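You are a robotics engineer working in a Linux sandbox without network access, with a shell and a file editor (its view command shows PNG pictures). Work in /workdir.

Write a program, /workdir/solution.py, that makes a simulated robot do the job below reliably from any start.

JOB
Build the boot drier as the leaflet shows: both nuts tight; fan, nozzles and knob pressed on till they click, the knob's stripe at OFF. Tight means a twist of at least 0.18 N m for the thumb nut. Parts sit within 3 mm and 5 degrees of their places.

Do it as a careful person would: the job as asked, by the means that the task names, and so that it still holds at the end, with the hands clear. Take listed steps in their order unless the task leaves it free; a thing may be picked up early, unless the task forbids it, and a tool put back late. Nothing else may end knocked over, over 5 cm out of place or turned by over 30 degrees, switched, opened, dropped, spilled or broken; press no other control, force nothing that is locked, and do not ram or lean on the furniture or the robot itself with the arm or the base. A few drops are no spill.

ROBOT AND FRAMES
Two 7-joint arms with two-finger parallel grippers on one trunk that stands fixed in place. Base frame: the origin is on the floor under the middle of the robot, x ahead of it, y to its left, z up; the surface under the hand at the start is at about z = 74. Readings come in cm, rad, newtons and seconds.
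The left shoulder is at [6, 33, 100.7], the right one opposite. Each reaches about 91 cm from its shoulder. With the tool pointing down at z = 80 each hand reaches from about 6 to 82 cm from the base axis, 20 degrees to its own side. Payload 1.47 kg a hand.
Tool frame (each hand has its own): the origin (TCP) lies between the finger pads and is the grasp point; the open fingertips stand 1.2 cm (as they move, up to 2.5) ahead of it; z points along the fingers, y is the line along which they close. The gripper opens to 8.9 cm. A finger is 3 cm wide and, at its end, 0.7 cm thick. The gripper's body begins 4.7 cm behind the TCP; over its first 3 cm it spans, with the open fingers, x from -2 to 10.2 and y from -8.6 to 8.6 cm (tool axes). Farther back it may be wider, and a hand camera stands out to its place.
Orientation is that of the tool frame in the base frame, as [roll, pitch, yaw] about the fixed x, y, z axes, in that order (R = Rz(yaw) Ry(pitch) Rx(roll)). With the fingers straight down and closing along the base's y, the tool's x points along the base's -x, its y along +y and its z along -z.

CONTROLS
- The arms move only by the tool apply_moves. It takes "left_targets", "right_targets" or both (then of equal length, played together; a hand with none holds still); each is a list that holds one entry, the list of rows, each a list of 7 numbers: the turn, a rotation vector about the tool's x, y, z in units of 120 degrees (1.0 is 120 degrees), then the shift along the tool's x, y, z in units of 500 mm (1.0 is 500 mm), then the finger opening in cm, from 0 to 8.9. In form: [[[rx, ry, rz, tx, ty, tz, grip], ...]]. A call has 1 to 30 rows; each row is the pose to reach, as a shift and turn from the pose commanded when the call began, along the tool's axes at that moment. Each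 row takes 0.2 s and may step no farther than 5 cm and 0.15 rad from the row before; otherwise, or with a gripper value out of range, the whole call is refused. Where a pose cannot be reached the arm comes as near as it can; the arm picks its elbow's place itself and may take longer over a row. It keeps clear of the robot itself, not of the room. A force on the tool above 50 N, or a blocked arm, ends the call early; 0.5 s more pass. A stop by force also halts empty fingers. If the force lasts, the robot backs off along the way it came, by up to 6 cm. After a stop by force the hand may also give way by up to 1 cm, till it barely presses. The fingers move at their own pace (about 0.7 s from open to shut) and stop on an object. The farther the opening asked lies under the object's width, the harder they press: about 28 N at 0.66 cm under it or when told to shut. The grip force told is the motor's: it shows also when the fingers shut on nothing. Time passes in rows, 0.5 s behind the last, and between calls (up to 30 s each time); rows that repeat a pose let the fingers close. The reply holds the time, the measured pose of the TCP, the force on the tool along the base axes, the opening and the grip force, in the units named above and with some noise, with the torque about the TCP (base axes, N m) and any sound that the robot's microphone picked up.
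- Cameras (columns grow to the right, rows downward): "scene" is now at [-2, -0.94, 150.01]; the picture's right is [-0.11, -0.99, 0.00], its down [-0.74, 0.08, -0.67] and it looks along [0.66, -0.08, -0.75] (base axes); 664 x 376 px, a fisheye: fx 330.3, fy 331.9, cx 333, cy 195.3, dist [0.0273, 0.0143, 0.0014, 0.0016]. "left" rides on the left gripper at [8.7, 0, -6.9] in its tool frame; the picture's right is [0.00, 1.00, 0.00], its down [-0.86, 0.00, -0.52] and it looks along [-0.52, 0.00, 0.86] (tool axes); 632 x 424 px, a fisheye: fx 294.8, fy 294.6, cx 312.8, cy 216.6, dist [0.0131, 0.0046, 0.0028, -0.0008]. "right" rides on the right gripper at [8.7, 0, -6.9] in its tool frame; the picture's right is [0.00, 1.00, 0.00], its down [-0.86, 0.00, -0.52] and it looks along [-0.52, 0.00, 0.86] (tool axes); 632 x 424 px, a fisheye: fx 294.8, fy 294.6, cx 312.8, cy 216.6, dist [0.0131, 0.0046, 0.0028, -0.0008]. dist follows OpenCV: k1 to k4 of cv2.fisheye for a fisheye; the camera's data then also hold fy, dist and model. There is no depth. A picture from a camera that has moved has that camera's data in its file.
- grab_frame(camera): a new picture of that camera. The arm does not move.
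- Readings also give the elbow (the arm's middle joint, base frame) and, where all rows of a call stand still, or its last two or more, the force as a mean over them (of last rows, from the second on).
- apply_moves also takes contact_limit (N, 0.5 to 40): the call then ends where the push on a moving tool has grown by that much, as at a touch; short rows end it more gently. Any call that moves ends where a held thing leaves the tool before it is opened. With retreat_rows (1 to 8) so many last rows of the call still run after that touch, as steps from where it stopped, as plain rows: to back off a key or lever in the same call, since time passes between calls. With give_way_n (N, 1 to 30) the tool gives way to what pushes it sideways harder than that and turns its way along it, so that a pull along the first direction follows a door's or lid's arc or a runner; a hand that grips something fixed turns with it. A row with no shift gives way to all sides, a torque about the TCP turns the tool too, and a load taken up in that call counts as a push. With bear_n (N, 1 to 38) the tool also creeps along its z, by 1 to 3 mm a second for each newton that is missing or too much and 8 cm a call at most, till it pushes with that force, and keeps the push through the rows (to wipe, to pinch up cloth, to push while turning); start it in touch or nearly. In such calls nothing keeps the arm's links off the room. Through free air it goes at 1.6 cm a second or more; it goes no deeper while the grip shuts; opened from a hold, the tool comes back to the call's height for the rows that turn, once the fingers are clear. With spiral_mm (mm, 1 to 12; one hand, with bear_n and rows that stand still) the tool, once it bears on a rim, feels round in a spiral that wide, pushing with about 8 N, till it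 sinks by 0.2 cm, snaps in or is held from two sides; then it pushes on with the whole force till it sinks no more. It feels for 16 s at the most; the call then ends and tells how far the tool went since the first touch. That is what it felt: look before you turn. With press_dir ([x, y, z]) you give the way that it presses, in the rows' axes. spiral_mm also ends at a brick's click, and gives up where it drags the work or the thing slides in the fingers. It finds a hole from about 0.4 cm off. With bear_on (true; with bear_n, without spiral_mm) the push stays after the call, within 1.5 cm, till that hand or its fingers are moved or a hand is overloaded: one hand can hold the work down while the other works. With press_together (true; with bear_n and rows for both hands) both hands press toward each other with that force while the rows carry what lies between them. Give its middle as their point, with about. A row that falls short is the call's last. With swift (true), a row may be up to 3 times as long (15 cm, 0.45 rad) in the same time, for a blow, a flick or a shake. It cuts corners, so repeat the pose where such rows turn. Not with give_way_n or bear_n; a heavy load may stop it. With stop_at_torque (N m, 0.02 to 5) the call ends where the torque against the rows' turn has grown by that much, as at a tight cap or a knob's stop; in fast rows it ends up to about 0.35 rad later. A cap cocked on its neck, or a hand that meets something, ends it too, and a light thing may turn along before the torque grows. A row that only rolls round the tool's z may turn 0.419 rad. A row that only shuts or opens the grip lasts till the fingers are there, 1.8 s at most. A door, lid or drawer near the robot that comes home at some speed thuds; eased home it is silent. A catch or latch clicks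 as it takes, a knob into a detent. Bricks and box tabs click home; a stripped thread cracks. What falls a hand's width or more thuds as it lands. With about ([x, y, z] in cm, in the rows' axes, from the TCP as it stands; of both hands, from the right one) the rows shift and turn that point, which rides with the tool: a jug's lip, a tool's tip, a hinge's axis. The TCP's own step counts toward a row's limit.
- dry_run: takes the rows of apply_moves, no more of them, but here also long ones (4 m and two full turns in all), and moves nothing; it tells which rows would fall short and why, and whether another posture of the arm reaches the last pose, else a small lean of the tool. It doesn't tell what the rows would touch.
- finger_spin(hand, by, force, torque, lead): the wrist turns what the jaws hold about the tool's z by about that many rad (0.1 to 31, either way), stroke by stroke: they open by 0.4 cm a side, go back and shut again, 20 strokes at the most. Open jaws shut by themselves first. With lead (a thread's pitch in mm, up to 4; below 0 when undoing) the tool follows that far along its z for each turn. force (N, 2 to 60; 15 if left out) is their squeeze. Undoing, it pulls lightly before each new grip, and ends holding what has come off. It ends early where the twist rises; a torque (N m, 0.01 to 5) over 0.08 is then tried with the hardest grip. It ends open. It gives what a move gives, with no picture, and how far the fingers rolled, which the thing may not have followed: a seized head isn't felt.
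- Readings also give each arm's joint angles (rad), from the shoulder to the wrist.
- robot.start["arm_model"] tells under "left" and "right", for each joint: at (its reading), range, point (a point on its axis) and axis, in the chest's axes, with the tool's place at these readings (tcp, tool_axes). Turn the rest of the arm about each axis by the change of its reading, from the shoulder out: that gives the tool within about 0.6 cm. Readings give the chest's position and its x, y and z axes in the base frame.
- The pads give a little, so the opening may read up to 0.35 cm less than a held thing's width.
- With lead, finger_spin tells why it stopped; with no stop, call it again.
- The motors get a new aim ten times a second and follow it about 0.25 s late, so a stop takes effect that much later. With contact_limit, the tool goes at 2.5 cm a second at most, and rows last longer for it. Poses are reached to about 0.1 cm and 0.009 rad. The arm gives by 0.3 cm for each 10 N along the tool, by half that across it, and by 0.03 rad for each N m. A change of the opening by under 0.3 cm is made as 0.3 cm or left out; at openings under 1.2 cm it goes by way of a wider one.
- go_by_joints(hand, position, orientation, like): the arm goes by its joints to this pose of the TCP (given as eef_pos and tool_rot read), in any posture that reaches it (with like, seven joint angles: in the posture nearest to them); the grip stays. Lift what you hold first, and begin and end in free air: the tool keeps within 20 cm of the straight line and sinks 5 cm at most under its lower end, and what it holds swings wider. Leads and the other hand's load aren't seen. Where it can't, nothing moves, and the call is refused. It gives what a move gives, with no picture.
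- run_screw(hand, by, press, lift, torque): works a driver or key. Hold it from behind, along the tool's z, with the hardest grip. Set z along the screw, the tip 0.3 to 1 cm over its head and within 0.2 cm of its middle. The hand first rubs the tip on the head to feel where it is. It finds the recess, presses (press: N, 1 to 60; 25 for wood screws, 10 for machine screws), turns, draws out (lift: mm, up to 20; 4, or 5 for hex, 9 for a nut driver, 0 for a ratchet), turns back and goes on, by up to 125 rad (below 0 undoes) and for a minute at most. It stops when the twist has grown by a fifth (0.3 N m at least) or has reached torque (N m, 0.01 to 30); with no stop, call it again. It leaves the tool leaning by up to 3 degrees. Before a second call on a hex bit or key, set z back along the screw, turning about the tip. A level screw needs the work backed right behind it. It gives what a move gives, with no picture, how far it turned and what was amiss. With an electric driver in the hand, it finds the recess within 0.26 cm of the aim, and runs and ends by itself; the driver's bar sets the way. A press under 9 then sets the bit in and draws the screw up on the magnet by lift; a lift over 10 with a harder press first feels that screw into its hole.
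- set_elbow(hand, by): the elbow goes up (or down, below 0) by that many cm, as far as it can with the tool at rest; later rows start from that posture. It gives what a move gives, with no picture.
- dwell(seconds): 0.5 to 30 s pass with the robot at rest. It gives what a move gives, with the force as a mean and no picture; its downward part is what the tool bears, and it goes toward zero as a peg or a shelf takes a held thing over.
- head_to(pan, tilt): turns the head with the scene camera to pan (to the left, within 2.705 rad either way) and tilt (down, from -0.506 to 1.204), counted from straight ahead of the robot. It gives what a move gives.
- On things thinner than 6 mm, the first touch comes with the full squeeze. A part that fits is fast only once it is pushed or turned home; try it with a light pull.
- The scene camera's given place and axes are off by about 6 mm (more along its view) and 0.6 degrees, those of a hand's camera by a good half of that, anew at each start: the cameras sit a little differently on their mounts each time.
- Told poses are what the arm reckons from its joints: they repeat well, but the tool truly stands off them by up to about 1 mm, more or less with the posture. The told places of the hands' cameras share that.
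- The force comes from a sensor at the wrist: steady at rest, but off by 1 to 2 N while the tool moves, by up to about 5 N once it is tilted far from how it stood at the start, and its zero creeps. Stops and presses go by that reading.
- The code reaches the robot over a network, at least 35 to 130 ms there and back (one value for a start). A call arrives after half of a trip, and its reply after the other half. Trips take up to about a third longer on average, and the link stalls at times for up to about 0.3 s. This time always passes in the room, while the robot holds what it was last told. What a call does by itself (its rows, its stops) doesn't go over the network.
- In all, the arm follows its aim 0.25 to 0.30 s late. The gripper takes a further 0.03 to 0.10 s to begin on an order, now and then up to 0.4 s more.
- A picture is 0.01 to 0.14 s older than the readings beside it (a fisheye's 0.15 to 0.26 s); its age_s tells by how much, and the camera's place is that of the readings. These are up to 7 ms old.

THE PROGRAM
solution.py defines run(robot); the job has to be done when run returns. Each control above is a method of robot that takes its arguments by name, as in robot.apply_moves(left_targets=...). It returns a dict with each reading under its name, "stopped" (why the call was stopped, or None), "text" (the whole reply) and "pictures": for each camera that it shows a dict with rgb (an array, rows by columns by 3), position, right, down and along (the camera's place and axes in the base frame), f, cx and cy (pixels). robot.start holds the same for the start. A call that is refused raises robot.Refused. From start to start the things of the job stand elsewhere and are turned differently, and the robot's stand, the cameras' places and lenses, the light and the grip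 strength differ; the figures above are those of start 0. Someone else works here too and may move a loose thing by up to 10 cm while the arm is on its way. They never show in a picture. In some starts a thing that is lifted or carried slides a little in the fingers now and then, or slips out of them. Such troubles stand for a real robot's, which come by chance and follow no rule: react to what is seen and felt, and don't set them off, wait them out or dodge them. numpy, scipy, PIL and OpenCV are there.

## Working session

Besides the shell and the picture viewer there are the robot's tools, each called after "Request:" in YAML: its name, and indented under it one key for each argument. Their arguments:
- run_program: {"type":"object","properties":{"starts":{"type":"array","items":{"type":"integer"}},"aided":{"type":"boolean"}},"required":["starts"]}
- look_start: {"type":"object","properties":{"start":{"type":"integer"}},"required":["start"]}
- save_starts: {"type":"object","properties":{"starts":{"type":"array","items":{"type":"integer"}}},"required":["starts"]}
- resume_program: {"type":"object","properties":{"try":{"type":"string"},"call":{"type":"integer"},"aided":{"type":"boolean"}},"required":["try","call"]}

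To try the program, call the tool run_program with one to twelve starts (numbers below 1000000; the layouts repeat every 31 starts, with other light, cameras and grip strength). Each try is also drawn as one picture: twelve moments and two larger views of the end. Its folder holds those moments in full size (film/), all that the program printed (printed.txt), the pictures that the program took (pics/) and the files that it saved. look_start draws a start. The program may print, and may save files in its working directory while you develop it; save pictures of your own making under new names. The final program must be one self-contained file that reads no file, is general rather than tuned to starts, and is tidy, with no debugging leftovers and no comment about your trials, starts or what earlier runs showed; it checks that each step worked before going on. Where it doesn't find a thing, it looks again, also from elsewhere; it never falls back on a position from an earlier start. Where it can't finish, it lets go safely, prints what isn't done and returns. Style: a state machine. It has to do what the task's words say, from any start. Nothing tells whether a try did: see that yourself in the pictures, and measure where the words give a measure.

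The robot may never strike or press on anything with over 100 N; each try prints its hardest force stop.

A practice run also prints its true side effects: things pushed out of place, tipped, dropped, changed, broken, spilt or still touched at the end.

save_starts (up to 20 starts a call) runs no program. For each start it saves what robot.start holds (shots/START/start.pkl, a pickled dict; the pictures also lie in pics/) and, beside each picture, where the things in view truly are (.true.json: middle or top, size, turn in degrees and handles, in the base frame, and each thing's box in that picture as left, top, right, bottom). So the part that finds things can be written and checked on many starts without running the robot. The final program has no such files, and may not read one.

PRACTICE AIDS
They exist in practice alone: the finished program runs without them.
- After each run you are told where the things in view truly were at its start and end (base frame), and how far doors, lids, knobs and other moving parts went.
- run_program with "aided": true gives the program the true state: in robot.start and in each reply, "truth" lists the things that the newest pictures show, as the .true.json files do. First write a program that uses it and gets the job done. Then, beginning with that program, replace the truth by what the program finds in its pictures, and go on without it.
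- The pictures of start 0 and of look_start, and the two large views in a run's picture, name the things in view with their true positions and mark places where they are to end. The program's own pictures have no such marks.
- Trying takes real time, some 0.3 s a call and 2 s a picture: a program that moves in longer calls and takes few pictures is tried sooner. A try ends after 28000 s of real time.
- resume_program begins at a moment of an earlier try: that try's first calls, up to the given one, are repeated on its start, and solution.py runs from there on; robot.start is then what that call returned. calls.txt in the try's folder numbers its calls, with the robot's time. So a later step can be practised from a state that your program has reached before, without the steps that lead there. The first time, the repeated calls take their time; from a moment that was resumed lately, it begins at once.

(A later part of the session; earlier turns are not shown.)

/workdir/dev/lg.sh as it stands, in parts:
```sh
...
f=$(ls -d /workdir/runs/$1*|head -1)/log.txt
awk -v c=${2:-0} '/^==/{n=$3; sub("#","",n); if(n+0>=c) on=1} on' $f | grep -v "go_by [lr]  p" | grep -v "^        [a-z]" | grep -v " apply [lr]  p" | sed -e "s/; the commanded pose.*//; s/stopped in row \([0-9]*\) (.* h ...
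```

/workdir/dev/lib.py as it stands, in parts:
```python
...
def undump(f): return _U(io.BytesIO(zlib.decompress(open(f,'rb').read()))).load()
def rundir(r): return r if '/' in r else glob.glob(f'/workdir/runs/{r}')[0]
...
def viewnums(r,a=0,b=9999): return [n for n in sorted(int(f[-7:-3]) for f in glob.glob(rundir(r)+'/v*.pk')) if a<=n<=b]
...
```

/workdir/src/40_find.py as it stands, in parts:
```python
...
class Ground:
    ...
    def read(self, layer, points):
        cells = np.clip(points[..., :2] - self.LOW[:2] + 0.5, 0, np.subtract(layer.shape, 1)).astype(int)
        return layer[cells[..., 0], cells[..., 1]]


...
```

```bash
cd /workdir; cat src/40_find.py src/30_fit.py
```

```text
# ---------------------------------------------------------------- finding things

UPRIGHT, ON_SIDE, ON_END, UPSIDE_DOWN = turn([[0, 0, 0], [0, np.pi / 2, 0], [np.pi / 2, 0, 0], [np.pi, 0, 0]])
ROUND_RESTS = [UPRIGHT, ON_SIDE, UPSIDE_DOWN]
TUMBLES = Rotation.from_euler("yz", [(np.arccos(0.95 - k / 10), 2.4 * k) for k in range(20)]).as_matrix()

# The paints that each kind shows, large and plain kinds first, and the ways it can rest on a level top.
COLOURS = {"base": [TEAL, WHITE], "covered base": [TEAL, WHITE, DARK], "cover": [DARK], "long tube": [TEAL, DARK],
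           "fan": [ORANGE], "filter": [GREEN, DARK], "nozzle": [ORANGE], "short tube": [WHITE, DARK], "nut": [BRASS],
           "knob": [DARK]}
RESTS = {**dict.fromkeys(COLOURS, ROUND_RESTS), **dict.fromkeys([*BASES, "cover"], [UPRIGHT]),
         "filter": [UPRIGHT, ON_SIDE, ON_END]}


def swollen(mask, by):
    return cv2.dilate(np.uint8(mask), cv2.getStructuringElement(cv2.MORPH_ELLIPSE, (2 * by + 1,) * 2)) > 0


def lattice(low, high, pitch):
    return np.stack(np.meshgrid(*[np.arange(a, b + 1e-6, pitch) for a, b in zip(low, high)], indexing="ij"), -1)


def flipped(thing, R=UPSIDE_DOWN):
    return thing.at(thing.pose @ Pose(thing.shape.middle, R) @ Pose(-thing.shape.middle))


def alike(a, b, within=0.6):
    """Whether two things of a kind lie the same way in the same place."""
    same_end = a.kind == "filter" or a.pose.z @ b.pose.z > 0.9
    return same_end and max(a.distance(b.skin).max(), b.distance(a.skin).max()) < within


def best_views(views, thing, others=(), n=6):
    """The views that show most of the thing, near and unhidden."""
    points = thing.pose.out(thing.shape.probes[0][:40] + thing.shape.middle)
    worth = [view.shows(points, others).mean() / np.linalg.norm(view.camera.p - thing.middle) for view in views]
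    return [views[k] for k in np.argsort(worth)[::-1][:n] if worth[k] > 0.3 * max(worth)]


def settle(thing):
    """Lays a thing that seems to rest on a level top exactly onto it; tells whether it did."""
    up = thing.pose.R[2]
    for rest in RESTS[thing.kind]:
        if thing.kind == "filter":
            wanted = rest[2] * (1 if rest[2] @ up > 0 else -1)
        else:
            wanted = unit(up * [1, 1, 0] + 1e-9) if rest is ON_SIDE else rest[2]
        if angle_between(up, wanted) < 0.015 + 0.16 / thing.shape.radius:
            R = thing.pose.R @ turn_onto(wanted, up)
            pose = Pose(thing.middle - R @ thing.shape.middle, R)
            gaps = LEVELS[:1 if thing.kind in BASES else 3] - pose.out(thing.shape.points)[:, 2].min()
            gap = gaps[np.abs(gaps).argmin()]
            if abs(gap) < 0.35 or thing.kind in BASES:
                thing.pose = pose.shifted(gap * UP)
                return True
    return False


def turn_to_stripe(views, knob):
    """Turns the knob about its axis to the lightest streak on its top, then till its stripe runs along that streak."""
    angles = circle(180)
    streaks = knob.pose.out(level(2 * UP, angles).out(np.outer(np.linspace(-0.4, -1.1, 6), (1, 0, 0))))
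    facing = [view for view in views if unit(view.camera.p - knob.middle) @ knob.pose.z > 0.25]
    if facing:
        light = sum(sample(view.smooth[..., 1], view.pixels(streaks)).mean(1) for view in facing)
        light = np.maximum(light - (light.max() + np.median(light)) / 2, 0)
        stripe = Thing("stripe", knob.pose @ level(0 * UP, np.angle(light @ np.exp(1j * angles))))
        fit(facing, stripe, [0.1, 0.1, 0.003, 0.003, 0.003, 0.1], (), (2, 1.5, 1.5, 1, 1, 0.7), knob.pose.R)
        knob.pose = knob.pose @ level(0 * UP, (knob.pose.inverse() @ stripe.pose).yaw)


class Ground:
    """The table's top as a map of 1 cm cells: where it is, and how high the unknown things on it may stand."""

    LOW = np.array([10.0, -90.0, TABLE])
    CELLS = lattice(LOW, (120, 90, TABLE), 1.0)[:, :, 0]

    def __init__(self, wood):
        parts, _ = ndimage.label(ndimage.binary_opening(wood, iterations=2))
        large = (parts > 0) & (np.bincount(parts.flat)[parts] > 200)
        outline = cv2.convexHull(np.argwhere(large).astype(np.int32)[:, ::-1])
        self.bare, self.top = wood, cv2.fillConvexPoly(np.zeros(wood.shape, np.uint8), outline, 1) > 0
        self.inland = ndimage.distance_transform_edt(np.pad(self.top, 1))[1:-1, 1:-1]
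        self.height = np.full(wood.shape, TABLE)

    def note_clutter(self, strange):
        """Takes the wide patches of what isn't table or part for things that rise steeply from their rims."""
        strange = strange & np.maximum.accumulate(self.inland > 1, axis=0)
        wide = ndimage.binary_dilation(ndimage.distance_transform_edt(strange) > 3.5, iterations=12, mask=strange)
        depth = ndimage.distance_transform_edt(ndimage.binary_dilation(wide))
        self.height = TABLE + np.where(depth > 0, np.minimum(2 + 1.8 * depth, 30), 0)

    def read(self, layer, points):
        cells = np.clip(points[..., :2] - self.LOW[:2] + 0.5, 0, np.subtract(layer.shape, 1)).astype(int)
        return layer[cells[..., 0], cells[..., 1]]


class Search:
    """Finds things by their paints in several views. What is accounted for is painted out, so it isn't found again."""

    def __init__(self, views, ground=None):
        self.views, self.maps, self.known = views, [view.paints.copy() for view in views], []
        for view, paints in zip(views, self.maps):
            rows, columns = np.ogrid[:paints.shape[0], :paints.shape[1]]
            paints[np.hypot(columns - view.centre[0], rows - view.centre[1]) > 1.05 * view.focal[0]] = NONE
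            paints[[0, -1]] = paints[:, [0, -1]] = NONE
            for thing in view.blinds:
                self.paint_out(view, paints, thing, 7)
        self.wood = self.counts(Ground.CELLS)[..., [WOOD, PALE]].sum(-1)
        self.ground = ground or Ground(self.wood > 0.55)

    def ignore_clutter(self):
        """Once base and cover are accounted for, what else is wide is no part: the floor, the leaflet, a cloth."""
        clear = np.min([thing.distance(Ground.CELLS) for thing in self.known if thing.kind not in BOARDS], 0) > 3
        self.ground.note_clutter((self.wood < 0.2) & clear & (self.counts(Ground.CELLS)[..., ORANGE] < 0.5))
        for view, paints in zip(self.views, self.maps):
            for group, widest in (([WHITE, GREY], 150), ([DARK], 100), ([BRASS], 30)):
                _, blobs, sizes, _ = cv2.connectedComponentsWithStats(np.uint8(np.isin(paints, group)))
                wide = sizes[:, cv2.CC_STAT_AREA] * ((view.camera.p[2] - TABLE) / view.focal[0]) ** 2 > widest
                paints[wide[blobs] & (blobs > 0)] = NONE

    @staticmethod
    def paint_out(view, paints, thing, margin=3):
        window, canvas = view.drawn(thing, margin)
        for paint in {paint for paint, _ in thing.shape.pieces}:
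            paints[window][swollen(canvas == paint, margin) & ACCOUNTS_FOR[paint, paints[window]]] = NONE

    def likeness(self, thing):
        """How well the thing's paints fill its outlines in the views and end there; less if it is sunk in or afloat."""
        gain, area = 0.0, 1.0
        for view, paints in zip(self.views, self.maps):
            window, canvas = view.drawn(thing, 8)
            inside, seen = canvas != WOOD, paints[window]
            beyond = seen[swollen(inside, 7) & ~swollen(inside, 1)]
            gain += np.maximum(LIKE[canvas[inside], seen[inside]], -0.3).sum()
            area += np.where(seen[inside] == NONE, 0.4, 1).sum() + np.isin(beyond, COLOURS[thing.kind]).sum()
        skin = thing.skin
        raised = skin + np.maximum(TABLE + 0.45 - skin[:, 2:], 0) * UP
        gaps = np.min([skin[:, 2] - TABLE] + [other.distance(raised) for other in self.known], 0)
        return max(gain, 0) / area * np.mean(gaps > -0.3) * (1 if gaps.min() < 1 or skin[:, 2].min() < LEVELS[-1] + 0.3 else 0.5)

    def accept(self, thing):
        self.known.append(thing)
        for view, paints in zip(self.views, self.maps) if thing.kind not in BOARDS else ():
            self.paint_out(view, paints, thing)

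    def counts(self, points):
        """For each point, the share of the views that show each paint there."""
        points = points.astype(np.float32)
        seen = np.stack([paints.take(view.cells(points)) for view, paints in zip(self.views, self.maps)])
        counts = np.stack([(seen == paint).sum(0, np.uint8) for paint in range(NONE)], -1)
        return counts / (counts.sum(-1, keepdims=True, dtype=np.float32) + 1)

    def seeds(self, kind, n, near):
        """Places where the views agree on a spot of one of the kind's paints, n at most for each."""
        size = {"cover": 4, "base": 2, "covered base": 2, "fan": 1.3}.get(kind, 0.6)
        corners = self.ground.CELLS[self.ground.top]
        if near:
            corners = np.r_[near.middle[:2], TABLE] + np.outer((-1, 1), 1 - UP) * (11 + near.shape.radius)
        grid = lattice(corners.min(0) + (-2, 0, 0.8), corners.max(0) + (0, 0, 4 if size > 1.5 else 16), 1.0)
        counts, found = self.counts(grid), []
        taken = self.ground.read(swollen(np.maximum.accumulate(self.ground.height) > TABLE, 1) | ~swollen(self.ground.top, 1), grid)
        taken |= np.hypot(grid[..., 0] - 6, np.abs(grid[..., 1]) - 33) > 86
        for thing in self.known:
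            close = np.abs(grid - thing.middle).max(-1) < thing.shape.radius
            taken[close] |= thing.distance(grid[close]) < 0.3 * (thing.kind not in BOARDS)
        for paint in COLOURS[kind][:1 + (kind == "short tube")]:
            votes = np.maximum(counts @ LIKE[paint, :NONE], 0) ** 2
            votes = ndimage.gaussian_filter(votes, (size, size, 0.5)) - 0.8 * ndimage.gaussian_filter(votes, (4 * size, 4 * size, 0.5))
            votes[taken] = 0
            least = max(0.02, 0.15 * votes.max())
            for _ in range(n):
                if votes.max() > least:
                    found.append(grid[np.unravel_index(votes.argmax(), votes.shape)])
                    votes[np.linalg.norm((grid - found[-1])[..., :2], axis=-1) < max(2.5, 0.5 * SHAPES[kind].radius)] = 0
        return found

    def guesses(self, kind, seed):
        """Poses near the seed that suit the paints: the best for each way of resting, and the best of any tilt."""
        shape, flat = SHAPES[kind], len(RESTS[kind]) == 1
        points, weights = shape.probes
        pitch, reach = np.clip(shape.radius / 11, 0.3, 0.8), 1.7 * shape.radius + 2
        low = np.array([seed[0] - reach, seed[1] - reach, TABLE - 1.5])
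        high = np.array([seed[0] + reach, seed[1] + reach, seed[2] + (8 if flat else reach)])
        grid = lattice(low, high, pitch)
        votes = self.counts(grid) @ np.max([LIKE[COLOURS[kind][0]], *np.minimum(LIKE[COLOURS[kind]], 0.7)], 0)[:NONE]
        votes[grid[..., 2] < TABLE - 0.8] = -0.5

        def worth(poses):
            cells = np.clip((poses.out(points) - low) / pitch + 0.5, 0, np.subtract(votes.shape[:3], 1)).astype(int)
            found = votes[cells[..., 0], cells[..., 1], cells[..., 2]]
            return np.maximum(found, np.where(weights > 0, -1, 0)) @ weights

        found = []
        for rest in RESTS[kind] + [None] * (not flat):
            R = turn(CHANCE.normal(size=(1200, 3)) * 3) if rest is None else level(0 * UP, CHANCE.uniform(0, 7, 1200)).R @ rest
            places = seed - np.einsum("nij,nj->ni", R, CHANCE.choice(shape.skin, 1200) - shape.middle) + CHANCE.normal(size=(1200, 3)) / 2
            if rest is not None:
                lowest = ((shape.points - shape.middle) @ rest[2]).min()
                places[:, 2] = CHANCE.choice(LEVELS[:1 if kind in BASES else 3], 1200) - lowest
            poses = Pose(places, R)
            for step in (0.3, 0.2, 0.12, 0.08, 0.05, 0.03):
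                poses = poses[np.argsort(-worth(poses))[:15].repeat(20)]
                shift, spin = CHANCE.normal(size=(2, 300, 3)) * step * (np.arange(300) % 20 > 0)[:, None]
                if rest is not None:
                    shift, spin = shift * (1 - UP), spin * UP
                poses = Pose(poses.p + shift * shape.radius * 0.6, turn(spin) @ poses.R)
            thing = Thing(kind, poses[worth(poses).argmax()] @ Pose(-shape.middle))
            if kind in BASES:
                return [flipped(thing, turn(yaw * UP)) for yaw in circle(4)]
            ways = [thing, flipped(thing)] if RESTS[kind] is ROUND_RESTS else [thing]
            lifts = [0] if rest is None else LEVELS - thing.skin[:, 2].min()
            found += [way.at(way.pose.shifted(lift * UP)) for way in ways for lift in lifts]
        return found

    def refined(self, thing, tilt):
        """The thing fitted to its edges with so much freedom to tilt, behind how well the views bear it out."""
        thing = thing.at(thing.pose)
        views = best_views(self.views, thing, self.known)
        wide = (6, 4) if thing.shape.radius > 10 else ()
        if thing.kind == "knob":
            fit(views, thing, [1, 1, 2 * tilt, tilt, tilt, 0.25], self.known, (3, 2))
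            turn_to_stripe(views, thing)
        support = fit(views, thing, [1, 1, 2 * tilt, tilt, tilt, 0.25], self.known, wide + (3, 2, 1.5, 1, 0.7))
        likely = 1 + settle(thing) * (0.1 if thing.pose.z[2] > 0.9 else 0.05)
        return support ** 0.5 * self.likeness(thing) * likely, thing

    def find(self, kind, n, near=None):
        """Up to n more things of a kind, on the whole table or near to where one was."""
        guesses = [guess for seed in self.seeds(kind, 2 if near else n + 3, near) for guess in self.guesses(kind, seed)]
        guesses += [near, flipped(near), *self.guesses(kind, near.middle)] if near else []
        guesses = sorted([(self.likeness(guess), guess) for guess in guesses], key=lambda guess: guess[0])
        found, fitted, tried = [], [], []
        while len(found) < n and (guesses or fitted):
            while guesses and guesses[-1][0] > max([0.12] + [0.85 * value for value, _ in fitted]):
                thing = guesses.pop()[1]
                if not any(alike(thing, other) for other in tried):
                    tried.append(thing)
                    fitted += [self.refined(thing, 1e-3)] + [self.refined(thing, 0.25)] * (kind not in BASES)
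            value, best = max(fitted, key=lambda f: f[0], default=(0, None))
            if value < 0.15:
                break
            if near and best.shape.radius < 3.5:
                fitted += [self.refined(flipped(best, R), 0.25) for R in TUMBLES]
                best = max(fitted, key=lambda f: f[0])[1]
            found.append(best)
            self.accept(best)
            guesses, fitted = ([f for f in listed if np.mean(best.distance(f[1].skin) < 0.3) < 0.25] for listed in (guesses, fitted))
        return found

    def find_boards(self):
        """The two boards that the parts come on: oblongs of darker wood, fixed square to the table."""
        plane, slopes = lattice(Ground.LOW + 0.9 * UP, (120, 90, TABLE + 0.9), 0.5)[:, :, 0], []
        for view, paints in zip(self.views, self.maps):
            cells = view.cells(plane)
            light = np.ma.array(np.log(view.smooth[..., 0].take(cells) + 2), mask=paints.take(cells) > PALE)
            slopes.append(np.ma.stack([np.ma.diff(light, axis=axis, append=0) for axis in (0, 1)]))
        slopes, votes = np.ma.stack(slopes).mean(0).filled(0).clip(-0.1, 0.1), 0
        for (kind, y), side in itertools.product(BOARDS.items(), (-1, 1)):
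            hx, hy = np.int32(2 * SHAPES[kind].boxes[0, 3:5])
            votes += side * np.roll(ndimage.uniform_filter(slopes[0], (3, 2 * hy)), (-side * hx, -2 * y), (0, 1))
            votes += side * np.roll(ndimage.uniform_filter(slopes[1], (2 * hx, 3)), -2 * y - side * hy, 1)
        place, found = plane[np.unravel_index(votes.argmax(), votes.shape)], []
        for kind, y in BOARDS.items():
            tried = [Thing(kind, level(place + (0, y + shift, -0.9), yaw)) for shift in (-1, 1) for yaw in (-0.06, 0, 0.06)]
            views = best_views(self.views, tried[0], self.known, 4)
            values = [fit(views, board, [1, 1, 1e-3, 1e-4, 1e-4, 0.05], self.known, (5, 3, 2, 1)) for board in tried]
            found.append(tried[np.argmax(values)])
        self.known += found
        return found


def edge_evidence(view, thing, others, reach):
    """For each visible edge point of the thing: how its picture moves with it, and the edges seen across it."""
    points, along, outward, paint = thing.shape.edges(thing.pose.into(view.camera.p))
    points = thing.pose.out(points)
    seen = view.shows(points, others)
    if seen.sum() < 6:
        return None
    points, paint = points[seen], paint[seen]
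    uv = view.pixels(points)
    slope = np.moveaxis(view.pixels(points + 0.01 * np.eye(3)[:, None]) - uv, 0, 2) / 0.01
    tangent, out = ((slope @ (way[seen] @ thing.pose.R.T)[..., None])[..., 0] for way in (along, outward))
    tangent = unit(tangent)
    normal = tangent[:, ::-1] * [1, -1]
    outline = (normal * out).sum(1, keepdims=True)
    normal = np.where(outline < 0, -normal, normal)
    offsets = np.arange(-reach - 2, reach + 2.1, 0.5)
    line = uv[:, None] + offsets[:, None] * normal[:, None]
    colours = sum(sample(view.smooth, line + k * tangent[:, None]) for k in (-1.2, 0, 1.2)) / 3
    step = np.linalg.norm(colours[:, 2:] - colours[:, :-2], axis=2) / np.sqrt(colours[:, 1:-1].mean(2) / 100 + 0.1)
    step = ndimage.gaussian_filter1d(step, 0.8, axis=1)
    a, b, c = step[:, :-2], step[:, 1:-1], step[:, 2:]
    peak = (b > a) & (b >= c)
    place = np.where(peak, offsets[2:-2] + 0.25 * (a - c) / np.minimum(a - 2 * b + c, -1e-6), 0)
    own = np.clip(1.5 * LIKE[paint[:, None], sample(view.paints, line, cv2.INTER_NEAREST)], 0, 1)
    own = np.pad(ndimage.uniform_filter1d(own, 3, axis=1), ((0, 0), (2, 2)), "edge")
    hint = np.where((outline != 0) & (paint[:, None] != WOOD), (0.15 + 0.85 * own[:, :-8]) * (1 - 0.6 * own[:, 8:]), 1)
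    return points, (normal[..., None] * slope).sum(1), place, peak * hint * (b ** 2 / (b ** 2 + 64)) ** 2


def fit(views, thing, slack, others=(), widths=(3, 1.5, 1, 0.7), axes=np.eye(3)):
    """Moves the thing till its edges lie on those in the views; returns the share of its edges that was found.

    slack is how far it may shift along and turn about the axes, widths how many pixels off an edge is
    still taken, round by round. Each of several views may be a little off as well.
    """
    first, pivot = thing.pose, thing.middle
    wobble = [0.05] * 3 + [0.0015] * 3 if len(views) > 1 else [1e-5] * 6
    prior = np.diag(1 / np.r_[slack, wobble * len(views)] ** 2)
    total, support = np.zeros(len(prior)), 0.0
    for width in widths:
        table = []
        for k, view in enumerate(views):
            evidence = edge_evidence(view, thing, others, int(3 * width + 2))
            if evidence is not None:
                points, push, place, strength = evidence
                J = np.zeros((len(points), len(prior)))
                J[:, :6] = np.hstack([push @ axes, np.cross(points - thing.middle, push) @ axes])
                J[:, 6 + 6 * k:12 + 6 * k] = np.hstack([push, np.cross(points - view.camera.p, push)])
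                table.append((J, place + (J[:, :6] @ total[:6])[:, None], strength))
        if not table:
            return 0.0
        J, place, strength = map(np.concatenate, zip(*table))
        for _ in range(6):
            match = strength * np.exp(-0.5 * ((place - (J @ total)[:, None]) / width) ** 2)
            found = match.sum(1)
            weight = 0.3 * found / (found + 0.15) / max(1.0, width)
            wanted = (match * place).sum(1) / (found + 1e-9)
            total = np.linalg.solve(J.T @ (J * weight[:, None]) + prior, J.T @ (weight * wanted))
        support = float(np.mean(found / (found + 0.15)))
        R = turn(axes @ total[3:6]) @ first.R
        thing.pose = Pose(pivot + axes @ total[:3] - R @ thing.shape.middle, R)
    return support


def calibrate(shots):
    """A hand camera's true pose on the tool, from its open fingers' outline, and the table's colour in its pictures."""
    told = joined([tool.inverse() @ Pose(p["position"], turn(turn_vector(np.transpose([p["right"], p["down"], p["along"]]))))
                   for p, tool, _ in shots])
    mount = Pose(told.p.mean(0), Rotation.from_matrix(told.R.copy()).mean().as_matrix())
    pixels = np.array([picture["rgb"] for picture, _, _ in shots])
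    spots = pixels[:, ::4, ::4].reshape(-1, 3) + 2.0
    tint = np.log(spots[:, ::2] / spots[:, 1:2])
    centre = WOOD_TINT
    for reach in (0.2, 0.12, 0.08, 0.08):
        wooden = (np.abs(tint - centre).max(1) < reach) & (spots[:, 1] > 40) & (spots[:, 0] < 245)
        centre = np.median(tint[wooden], 0)
    wood = np.median(spots[wooden, 1]) * np.exp([centre[0], 0, centre[1]])
    view = View({**shots[0][0], "rgb": np.median(pixels, 0)}, Pose(), WIDE, mount, wood)
    view.blinds = []
    fingers = Thing("fingers", Pose(), FingerOutline(np.mean([opening for _, _, opening in shots]), mount.p))
    view.smooth /= 6
    support = fit([view], fingers, [0.22, 0.22, 0.42, 0.004, 0.004, 0.004], (), (14, 10, 7, 5, 3, 2, 1, 0.7), mount.R)
    return (fingers.pose.inverse() @ mount if support > 0.4 else mount), wood
```

```bash
cd /workdir; sed -n '95,204p' src/10_shape.py; sed -n '1,105p' src/20_view.py
```

```text
    def hides(self, points, eye, grow=0.0):
        """Which points this solid, grown by so much, hides from the eye."""
        d = (eye - points + 1e-9)[:, None]
        o = points[:, None] - self.boxes[:, :3]
        mid, half = -o / d, np.maximum(self.boxes[:, 3:] + grow, 0) / np.abs(d)
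        hidden = (np.maximum((mid - half).max(-1), 0) < np.minimum((mid + half).min(-1), 1)).any(1)
        o = points[:, None] - self.rods[:, :3]
        dd = (d[..., :2] ** 2).sum(-1)
        mid = -(o[..., :2] * d[..., :2]).sum(-1) / dd
        half = mid ** 2 - ((o[..., :2] ** 2).sum(-1) - np.maximum(self.rods[:, 3] + grow, 0) ** 2) / dd
        half = np.sqrt(np.maximum(half, 0))
        z_mid, z_half = -o[..., 2] / d[..., 2], (self.rods[:, 5] + grow / 3) / np.abs(d[..., 2])
        enter, leave = np.maximum(mid - half, z_mid - z_half), np.minimum(mid + half, z_mid + z_half)
        return hidden | (np.maximum(enter, 0) < np.minimum(leave, 1)).any(1)

    def edges(self, eye):
        """Points on the visible edges, their directions, the way out of the outline (none on creases), their paints."""
        sight = unit(eye - self.points)
        a, b = (self.face_a * sight).sum(1), (self.face_b * sight).sum(1)
        outline = (a > 0) != (b > 0)
        keep = outline | ((a > 0.08) & (b > 0.08) & self.sharp)
        outward = (self.face_a + self.face_b) * outline[:, None]
        found = [(self.points[keep], self.along[keep], outward[keep], self.paint[keep])]
        for x, y, r, low, s, high, paint in self.cones:
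            e = eye - (x, y, low)
            cosine = (r + (s - r) / (high - low) * e[2]) / (np.hypot(e[0], e[1]) + 1e-9)
            shares = spread(np.hypot(high - low, s - r), self.pitch)
            for side in (-1, 1) if abs(cosine) < 0.97 else ():
                t = np.arctan2(e[1], e[0]) + side * np.arccos(cosine)
                out, each = np.array([np.cos(t), np.sin(t), 0]), np.ones_like(shares)
                run, normal = (s - r) * out + (high - low) * UP, (high - low) * out - (s - r) * UP
                found.append(((x, y, low) + r * out + shares * run, each * unit(run), each * unit(normal),
                              np.full(len(shares), int(paint))))
        points, along, outward, paint = map(np.concatenate, zip(*found))
        seen = ~self.hides(points, eye, -0.06)
        return points[seen], along[seen], outward[seen], paint[seen]


class Thing:
    """A shape at a pose."""

    def __init__(self, kind, pose, shape=None):
        self.kind, self.pose, self.shape = kind, pose, shape or SHAPES[kind]

    @property
    def middle(self):
        return self.pose.out(self.shape.middle)

    @property
    def skin(self):
        return self.pose.out(self.shape.skin)

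    def at(self, pose):
        return Thing(self.kind, pose, self.shape)

    def distance(self, points):
        return self.shape.distance(self.pose.into(points))

    def hides(self, points, eye, grow=0.0):
        sight = eye - points
        share = np.clip(((self.middle - points) * sight).sum(1) / (sight ** 2).sum(1), 0, 1)
        near = np.linalg.norm(points + share[:, None] * sight - self.middle, axis=1) < self.shape.radius + 1
        if near.any():
            near[near] = self.shape.hides(self.pose.into(points[near]), self.pose.into(eye), grow)
        return near


# ---------------------------------------------------------------- the gripper

WIDE = 8.9


def tip_ahead(opening):
    """How far the fingertips stand ahead of the TCP; they swing forward as they close."""
    return np.sqrt(5.5 ** 2 - (opening / 2 - 0.89) ** 2) - 3.0


@functools.lru_cache(maxsize=None)
def gripper_shape(opening):
    """Fingers, links and body, without the camera and the wrist."""
    tip, side = tip_ahead(opening), opening / 2
    boxes = [(NONE, 0, 0, 2.5, 5.1, -9, -4.7), (NONE, 0, 0, 3.7, 5.0, -15.5, -9), (NONE, -4.6, 0, 1.3, 1.8, -11.9, -8)]
    for s in (-1, 1):
        boxes += [(NONE, 0, s * (side + 0.38), 1.5, 0.38, tip - 1.3, tip),
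                  (NONE, 0, s * (side + 0.55), 1.5, 0.55, tip - 4.2, tip - 1.3),
                  (NONE, 0, s * (side + 0.8), 1.45, 0.8, tip - 7.5, tip - 4.2),
                  (NONE, 0, s * (side + 1.9), 0.75, 0.8, tip - 7.5, tip - 4.3),
                  (NONE, 0, s * (side + 3.4), 0.75, 0.9, tip - 8.6, tip - 5.7)]
    return Shape(boxes, pitch=0.4)


class FingerOutline:
    """The outline that the wide open fingers show to their own camera."""

    LINES = [((-1.4, 0, -0.155), (1.3, 0, -0.132)), ((-1.5, 0.054, -0.2), (-1.5, 0.047, -3.3)),
             ((1.3, 0.27, 0.106), (1.3, 0.62, 0.106)), ((1.3, 0.913, -0.15), (1.3, 0.915, -1.4)),
             ((1.3, 1.012, -1.9), (1.3, 1.021, -3.6))]

    def __init__(self, opening, eye):
        self.middle, points, along = eye, [], []
        for (a, b), side in itertools.product(np.array(self.LINES), ([1, 1, 1], [1, -1, 1])):
            shares = spread(np.linalg.norm(b - a), 0.1)
            points.append((a + (b - a) * shares + (0, opening / 2, tip_ahead(opening))) * side)
            along.append(np.ones_like(shares) * unit(b - a) * side)
        self.points, self.along = np.concatenate(points), np.concatenate(along)

    def edges(self, eye):
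        return self.points, self.along, 0 * self.along, np.full(len(self.points), NONE)


# ---------------------------------------------------------------- pictures

# log(R/G) and log(B/G) of each paint, from glare to shade, in a light that gives the table's wood WOOD_TINT.
WOOD_TINT = np.array([0.306, -0.422])
TINTS = {WOOD: [(0.31, -0.44), (0.33, -0.52)], PALE: [(0.2, -0.25), (0.24, -0.31)],
         ORANGE: [(0.54, -0.45), (0.58, -0.8), (0.66, -1.2), (0.78, -1.7), (0.9, -2.4)],
         BRASS: [(0.08, -0.6), (0.22, -0.88), (0.28, -1.25), (0.3, -1.8)], TEAL: [(-0.33, -0.05), (-0.7, -0.02)],
         GREEN: [(-0.3, -0.32), (-0.6, -0.55)], GREY: [(0.0, 0.0), (0.06, -0.13)]}


def paint_tables():
    """The paint of each tint, how well a pixel's paint speaks for a surface's, and which pixels a surface may give."""
    grid = np.stack(np.meshgrid(*[np.arange(-128, 128) / 50] * 2, indexing="ij"), -1)
    gaps = [np.min([np.linalg.norm((grid - tint) * [2, 1], axis=-1) for tint in tints], 0) for tints in TINTS.values()]
    like = np.eye(len(PAINTS), dtype=np.float32)
    like[:, [WOOD, PALE]] = -1
    like[WHITE, [WOOD, PALE]] = -0.6, 0.25
    like[DARK, PALE] = 0
    like[[ORANGE, BRASS], GLOW] = 0.8
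    like[TEAL, [GREEN, GREY, DARK]] = 0.7, 0.2, 0.4
    like[WHITE:NONE, WHITE:NONE] = [[1, 0.7, 0], [0.7, 1, 0.7], [-0.3, 0.7, 1]]
    like[[WOOD, NONE]] = 0
    accounts = like > 0.3
    accounts[NONE] = accounts[:, [GREY, DARK]] = accounts[[GREEN, ORANGE], BRASS] = accounts[DARK, WHITE] = True
    return np.uint8(np.where(np.min(gaps, 0) < 1.1, np.take(list(TINTS), np.argmin(gaps, 0)), NONE)), like, accounts


PAINT_OF_TINT, LIKE, ACCOUNTS_FOR = paint_tables()


class View:
    """One picture of a hand camera. mount is the camera's pose on the tool, wood the table's colour in it."""

    def __init__(self, picture, tool, opening, mount, wood):
        self.tool, self.camera = tool, tool @ mount
        self.focal = np.array([picture["f"], picture["fy"]])
        self.centre = np.array([picture["cx"], picture["cy"]])
        self.lens = np.r_[picture["dist"][::-1], 1.0]
        self.rgb = picture["rgb"]
        self.size = np.array(self.rgb.shape[1::-1])
        self.blinds = [Thing("gripper", tool, gripper_shape(round(opening * 5) / 5))]
        soft = cv2.GaussianBlur(self.rgb.astype(np.float32), (0, 0), 0.8)
        shade = np.log((soft + 2) / np.float32(wood))
        tint = np.clip((shade[..., ::2] - shade[..., 1:2] + WOOD_TINT) * 50 + 128.5, 0, 255).astype(np.uint8)
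        self.paints = PAINT_OF_TINT[tint[..., 0], tint[..., 1]]
        clipped = (soft[..., 0] > 243) & np.isin(self.paints, (WOOD, PALE, BRASS))
        self.paints[clipped] = np.where(shade[clipped, 2] - shade[clipped, 1] < -0.17, GLOW, PALE)
        grey, light = self.paints == GREY, shade[..., 1]
        self.paints[grey & (light > 0.15)] = WHITE
        self.paints[(grey & (light < -0.3)) | (shade.max(2) < -1.7)] = DARK

    def smooth(self):
        return cv2.GaussianBlur(self.rgb.astype(np.float32), (0, 0), 0.6)

    def pixels(self, points):
        q = self.camera.into(points)
        r = np.sqrt(q[..., 0] ** 2 + q[..., 1] ** 2) + 1e-9
        t = np.minimum(np.arctan2(r, q[..., 2]), 1.6)
        return self.centre + q[..., :2] * self.focal * (t * np.polyval(self.lens, t * t) / r)[..., None]

    def cells(self, points):
        """The flat index of the pixel of each point; points outside of the picture get a border pixel."""
        uv = np.clip(self.pixels(points) + 0.5, 0, self.size - 1).astype(np.int32)
        return uv[..., 1] * self.size[0] + uv[..., 0]

    def rays(self, pixels):
        q = (np.asarray(pixels, float) - self.centre) / self.focal
        t = bent = np.linalg.norm(q, axis=-1, keepdims=True) + 1e-9
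        for _ in range(5):
            t = bent / np.polyval(self.lens, t * t)
        return np.concatenate([np.sin(t) * q / bent, np.cos(t)], -1) @ self.camera.R.T

    def drawn(self, thing, border):
        """A window of the picture around the thing, and in it the thing's paints on a ground of WOOD."""
        eye, outlines = thing.pose.into(self.camera.p), []
        for paint, points in sorted(thing.shape.pieces, key=lambda piece: -np.linalg.norm(piece[1].mean(0) - eye)):
            uv = self.pixels(thing.pose.out(points))
            uv = uv[(np.abs(uv - self.size / 2) < self.size / 2 + 40).all(1)]
            if len(uv):
                outlines.append((paint, cv2.convexHull(np.int32(16 * uv))))
        corners = np.concatenate([outline[:, 0] // 16 for _, outline in outlines] or [[(0, 0)]])
        low = np.clip(corners.min(0) - border, 0, self.size - 1)
        high = np.clip(corners.max(0) + border, low + 1, self.size)
        canvas = np.full((high - low)[::-1], WOOD, np.uint8)
        for paint, outline in outlines:
            cv2.fillConvexPoly(canvas, np.int32(outline - 16 * low), paint, shift=4)
        return np.s_[low[1]:high[1], low[0]:high[0]], canvas

    def shows(self, points, others=(), grow=0.15):
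        """Which points lie in the picture, hidden neither by the gripper nor by the other things."""
        uv = self.pixels(points)
        seen = ((uv > 6) & (uv < self.size - 7)).all(1)
        seen &= np.linalg.norm((uv - self.centre) / self.focal, axis=1) < 1.03
        for thing in [*self.blinds, *others]:
            seen[seen] = ~thing.hides(points[seen], self.camera.p, grow)
        return seen


def sample(image, uv, how=cv2.INTER_LINEAR):
    """The image at an (n, m) table of pixel places."""
    uv = uv.astype(np.float32)
    return cv2.remap(image, uv[..., 0], uv[..., 1], how, borderMode=cv2.BORDER_REPLICATE)
```

```bash
cd /workdir; n=$(grep -n "build_in.*nozzle" runs/018_start7/log.txt | head -1 | cut -d: -f1); tail -n +$n runs/018_start7/log.txt | grep -v "confirm\|go_by\|apply [lr]  p\|find_again\|== inspect\|== pick\|== carry\|height \[\|refit_seat\|contact_limit': 15\|contact_limit': 8\|contact_limit': 6" | sed -e "s/; the commanded pose.*//; s/stopped in row \([0-9]*\) (.* hand): the force on the tool changed by as much as was asked/TOUCH\1/; s/'contact_limit': /cl/; s/the [a-z]* tool went since the first touch/went/; s/ cpu .*//; s/  */ /g" | cut -c1-210; grep "seen_height" runs/018_start7/log.txt | tail -4 | cut -c1-200
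```

```text
 build_in [4.3s] nozzle right tool tilt 0/0 from [ 47.85 -24.96 74.9 ] to [50.72 -0.61 89.01] SEAT width 3.6 open 4.8 holdcost 0.0 hold p [-0. 0. 4.02]
 refit_load [0.7s] sup 0.61 best 0.62 shift [-0.02 -0.07 0.05] turn [-0. -0.15 -0. ] nozzle [50.61 -0.54 95.18] tilt 0.3 yaw -139.9 | err [-0.09 -0.04 -0.12] true tilt 0 yaw -59.0
 refit_load [0.7s] sup 0.66 best 0.67 shift [-0.01 -0.01 0.03] turn [-0.01 -0.11 -0. ] nozzle [50.67 -0.54 93.5 ] tilt 0.2 yaw -139.9 | err [-0.03 -0.04 -0.1 ] true tilt 0 yaw -59.0
== insert #340 938s
 #341 940s apply r {cl3} p[50.75 -0.55 94.11] F[-0.1 -0.1 0.6] w3.55 TOUCH8
 #342 944s apply r {'bear_n': 25, 'spiral_mm': 3.5} p[50.82 -0.52 93.14] F[-0.7 -0.6 1.5] w3.55 {'went': [0.06, -0.03, -0.81], 'heard': 'snap'} stopped in row 2 (right hand): it sank and bears again, or is held
== release #342 944s
== verify #344 946s
 build_in [3.3s] nozzle left tool tilt 0/90 from [ 40.44 -15.23 76.7 ] to [53.49 7.27 94.03] SEAT width 3.6 open 4.8 holdcost 0.0 hold p [1.22 0. 2.8 ]
 refit_load [0.9s] sup 0.68 best 0.69 shift [-0.03 0.02 -0. ] turn [-0. 0.07 0. ] nozzle [ 53.49 7.29 100.21] tilt 0.1 yaw 69.6 | err [-0.01 -0.01 0.01] true tilt 0 yaw 57.0
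 refit_load [0.9s] sup 0.76 best 0.77 shift [ 0. 0. -0.01] turn [-0. 0.01 0.02] nozzle [53.61 7.22 98.58] tilt 0.1 yaw 69.7 | err [ 0.01 0.02 -0.02] true tilt 0 yaw 57.0
== insert #362 985s
 #363 987s apply l {cl3} p[54.08 8.41 97.94] F[-0.1 -0.1 0.8] w3.49 TOUCH6
 #364 990s apply l {'bear_n': 25, 'spiral_mm': 3.5} p[54.16 8.43 96.96] F[-0.5 0.7 1.5] w3.49 {'went': [0.04, 0.05, -0.84], 'heard': 'snap'} stopped in row 2 (left hand): it sank and bears again, or is held fro
== release #364 990s
== verify #366 993s
 build_in [2.1s] nozzle right tool tilt 0/90 from [ 43.87 -25.19 76.7 ] to [41.56 2.9 89.04] SEAT width 3.6 open 4.8 holdcost 0.4 hold p [-1.72 0. 2.8 ]
 refit_load [0.8s] sup 0.69 best 0.71 shift [-0.11 0. 0.1 ] turn [-0. -0.19 -0.01] nozzle [41.58 3.02 95.32] tilt 0.2 yaw 84.8 | err [-0.02 0.02 -0.08] true tilt 0 yaw -107.0
 refit_load [0.7s] sup 0.62 best 0.62 shift [-0.03 0.01 0.04] turn [-0. -0.04 -0.01] nozzle [41.37 2.84 93.61] tilt 0.3 yaw 84.8 | err [-0.03 0.04 0.01] true tilt 0 yaw -107.0
== insert #380 1017s
 #381 1019s apply r {cl3} p[41.23 1.05 92.72] F[-0.3 0.4 1.7] w3.52 TOUCH7
 #382 1022s apply r {'bear_n': 25, 'spiral_mm': 3.5} p[41.3 1.05 91.68] F[-0.6 -1.1 2.7] w3.52 {'went': [0.06, 0.02, -0.93], 'heard': 'snap'} stopped in row 2 (right hand): it sank and bears again, or is held f
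== release #382 1022s
== verify #384 1025s
 build_in [4.7s] nozzle left tool tilt 60/30 from [66.98 -6.97 78.8 ] to [ 43.92 -19.79 76.7 ] spot tilt 90 width 3.6 open 4.8 holdcost 0.4 hold p [-1.49 0. 1.94]
 refit_load [0.6s] sup 0.72 best 0.72 shift [-0.02 0.02 0.05] turn [ 0. -0.03 0. ] nozzle [ 43. -22.08 79.96] tilt 90.1 yaw 0.6 | err [-0. -0.08 -0.04] true tilt 90 yaw 158.0
== set_down #397 1057s
 #398 1060s apply l {cl3} p[ 43.17 -21.55 78.22] F[-0.1 -0.6 0.4] w3.6 TOUCH8
== release #398 1060s
 build_in [0.7s] nozzle left tool tilt 0/90 from [ 44.18 -19.83 76.7 ] to [44.35 10.84 94.07] SEAT width 3.6 open 4.8 holdcost 0.4 hold p [1.72 0. 2.8 ]
 refit_load [0.6s] sup 0.72 best 0.74 shift [0.03 0.05 0.04] turn [-0. 0.04 0.01] nozzle [ 44.28 10.83 100.34] tilt 0.2 yaw 69.9 | err [-0.02 0.03 0.04] true tilt 0 yaw 87.0
 refit_load [1.0s] sup 0.74 best 0.75 shift [ 0.01 0.01 -0. ] turn [-0. -0.03 0.01] nozzle [44.36 10.77 98.56] tilt 0.2 yaw 69.9 | err [ 0.06 -0.03 -0.04] true tilt 0 yaw 87.0
== insert #419 1097s
 #420 1098s apply l {cl3} p[44.93 12.36 97.75] F[-0.7 -0.4 1.5] w3.49 TOUCH7
 #421 1102s apply l {'bear_n': 25, 'spiral_mm': 3.5} p[44.98 12.3 96.75] F[-1.1 0. 1.7] w3.49 {'went': [0.07, -0.05, -0.88], 'heard': 'snap'} stopped in row 2 (left hand): it sank and bears again, or is held fr
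== release #421 1102s
== verify #423 1105s
== finish #424 1105s
    seen_height [0.5s] -0.09 sup [0.48, 0.48, 0.69, 0.69, 0.69, 0.26] nozzle [50.59 -0.61 91.43] tilt 0.0 yaw -20.2 | err [-0.21 -0.01 -0.07] true tilt 0 yaw -59.0
    seen_height [0.3s] 0.06 sup [0.57, 0.57, 0.61, 0.61, 0.64, 0.33] nozzle [53.85  7.33 96.45] tilt 0.0 yaw -20.2 | err [ 0.25  0.03 -0.05] true tilt 1 yaw 57.0
    seen_height [0.2s] 0.01 sup [0.46, 0.46, 0.67, 0.68, 0.67, 0.24] nozzle [41.46  2.96 91.47] tilt 0.0 yaw -20.2 | err [ 0.06  0.06 -0.03] true tilt 1 yaw -107.0
    seen_height [0.3s] 0.07 sup [0.54, 0.54, 0.7, 0.7, 0.69, 0.35] nozzle [44.4  10.81 96.45] tilt 0.0 yaw -20.4 | err [ 0.1   0.01 -0.05] true tilt 1 yaw 87.0
```

```bash
cd /workdir; python3 - <<'E'
exec(open('dev/lib.py').read())
r=rundir('018_start7')
for n in viewnums(r,360):
    d=undump(f'{r}/v{n:04d}.pk')
    print(n,d['hand'],d['tool'].p,[ (t['centre'],t['tilt']) for t in d['truth'] if t['name']=='air nozzle'])
E
sed -n '/^== verify #366/,/^== carry/p' runs/018_start7/log.txt | cut -c1-170
```

```text
361 left [54.06  8.41 99.05] [([67.1, -6.9, 76.4], 180), ([53.6, 7.2, 98.6], 0), ([50.8, -0.6, 91.5], 0), ([41.8, -26.2, 76.7], 90)]
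367 left [56.13 13.57 96.75] [([67.1, -6.9, 76.4], 180), ([53.6, 7.3, 96.5], 1), ([50.8, -0.6, 91.5], 0), ([41.8, -26.2, 76.7], 90)]
370 right [ 41.33 -26.43  83.92] [([67.1, -6.9, 76.4], 180), ([53.6, 7.3, 96.5], 1), ([50.8, -0.6, 91.5], 0), ([41.8, -26.2, 76.7], 90)]
377 right [41.41  1.14 95.63] [([67.1, -6.9, 76.4], 180), ([53.6, 7.3, 96.5], 1), ([50.8, -0.6, 91.5], 0), ([41.6, 3.0, 95.4], 0)]
379 right [41.21  0.92 93.89] [([67.1, -6.9, 76.4], 180), ([53.6, 7.3, 96.5], 1), ([50.8, -0.6, 91.5], 0), ([41.4, 2.8, 93.6], 0)]
385 right [40.91 -4.4  91.36] [([67.1, -6.9, 76.4], 180), ([53.6, 7.3, 96.5], 1), ([50.8, -0.6, 91.5], 0), ([41.4, 2.9, 91.5], 1)]
389 left [67.38 -0.73 79.61] [([67.1, -6.9, 76.4], 180), ([53.6, 7.3, 96.5], 1), ([50.8, -0.6, 91.5], 0), ([41.4, 2.9, 91.5], 1)]
396 left [ 43.2  -21.62  81.52] [([43.0, -22.0, 80.0], 90), ([47.9, 1.7, 81.8], 90), ([50.8, -0.6, 91.5], 0), ([41.4, 2.9, 91.5], 0)]
403 left [ 45.21 -18.06  87.34] [([43.3, -22.1, 76.7], 90), ([47.9, 1.7, 81.8], 90), ([50.8, -0.6, 91.5], 0), ([41.4, 2.9, 91.5], 0)]
405 left [ 43.29 -22.53  88.27] [([43.3, -22.1, 76.7], 90), ([47.9, 1.7, 81.8], 90), ([50.8, -0.6, 91.5], 0), ([41.4, 2.9, 91.5], 0)]
408 left [ 43.11 -22.39  83.93] [([43.3, -22.1, 76.7], 90), ([47.9, 1.7, 81.8], 90), ([50.8, -0.6, 91.5], 0), ([41.4, 2.9, 91.5], 0)]
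416 left [ 44.85  12.43 100.69] [([44.3, 10.8, 100.3], 0), ([47.9, 1.7, 81.8], 90), ([50.8, -0.6, 91.5], 0), ([41.4, 2.9, 91.5], 0)]
418 left [44.94 12.37 98.91] [([44.3, 10.8, 98.6], 0), ([47.9, 1.7, 81.8], 90), ([50.8, -0.6, 91.5], 0), ([41.4, 2.9, 91.5], 0)]
424 left [46.95 17.4  96.51] [([44.3, 10.8, 96.5], 1), ([47.9, 1.7, 81.8], 90), ([50.8, -0.6, 91.5], 0), ([41.4, 2.9, 91.5], 0)]
== verify #366 993s cpu 172 wall 2619
    confirm [0.1s] True sup [0.57, 0.57] moved [ 0.36  0.06 -0.01] covered base [46.85  2.77 78.24] tilt 0.0 yaw -20.2 | err [ 0.05 -0.03] true tilt 0 yaw -20.0
    seen_height [0.3s] 0.06 sup [0.57, 0.57, 0.61, 0.61, 0.64, 0.33] nozzle [53.85  7.33 96.45] tilt 0.0 yaw -20.2 | err [ 0.25  0.03 -0.05] true tilt 1 yaw 57.0
    build_in [2.1s] nozzle right tool tilt 0/90 from [ 43.87 -25.19  76.7 ] to [41.56  2.9  89.04] SEAT width 3.6 open 4.8 holdcost 0.4 hold p [-1.72  0.    2.8 ]
== pick #367 993s cpu 175 wall 2627
      #368 998s go_by l  p[ 37.96  45.98 110.04] F[ 0.1 -0.4 -0.1] w4.76   
      #369 1000s go_by r  p[ 41.33 -26.43  83.92] F[ 0.1 -0.4  0.3] w4.79   
    confirm [0.1s] True sup [0.71, 0.71] moved [ 0.    0.01 -0.01] nozzle [ 41.72 -26.23  76.69] tilt 89.8 yaw -154.2 | err [-0.08 -0.03 -0.01] true tilt 90 yaw -64.0
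      #371 1003s apply r {'contact_limit': 6} p[ 41.39 -26.4   78.51] F[-0.3 -0.1  0.4] w4.79   
      #372 1005s apply r  p[ 41.34 -26.41  78.48] F[-0.1 -0.2  0.2] w3.52   
      #373 1007s apply r {'contact_limit': 15} p[ 41.38 -26.39  81.42] F[-0.3  0.1 -0.2] w3.52   
== carry #373 1007s cpu 175 wall 2648
```

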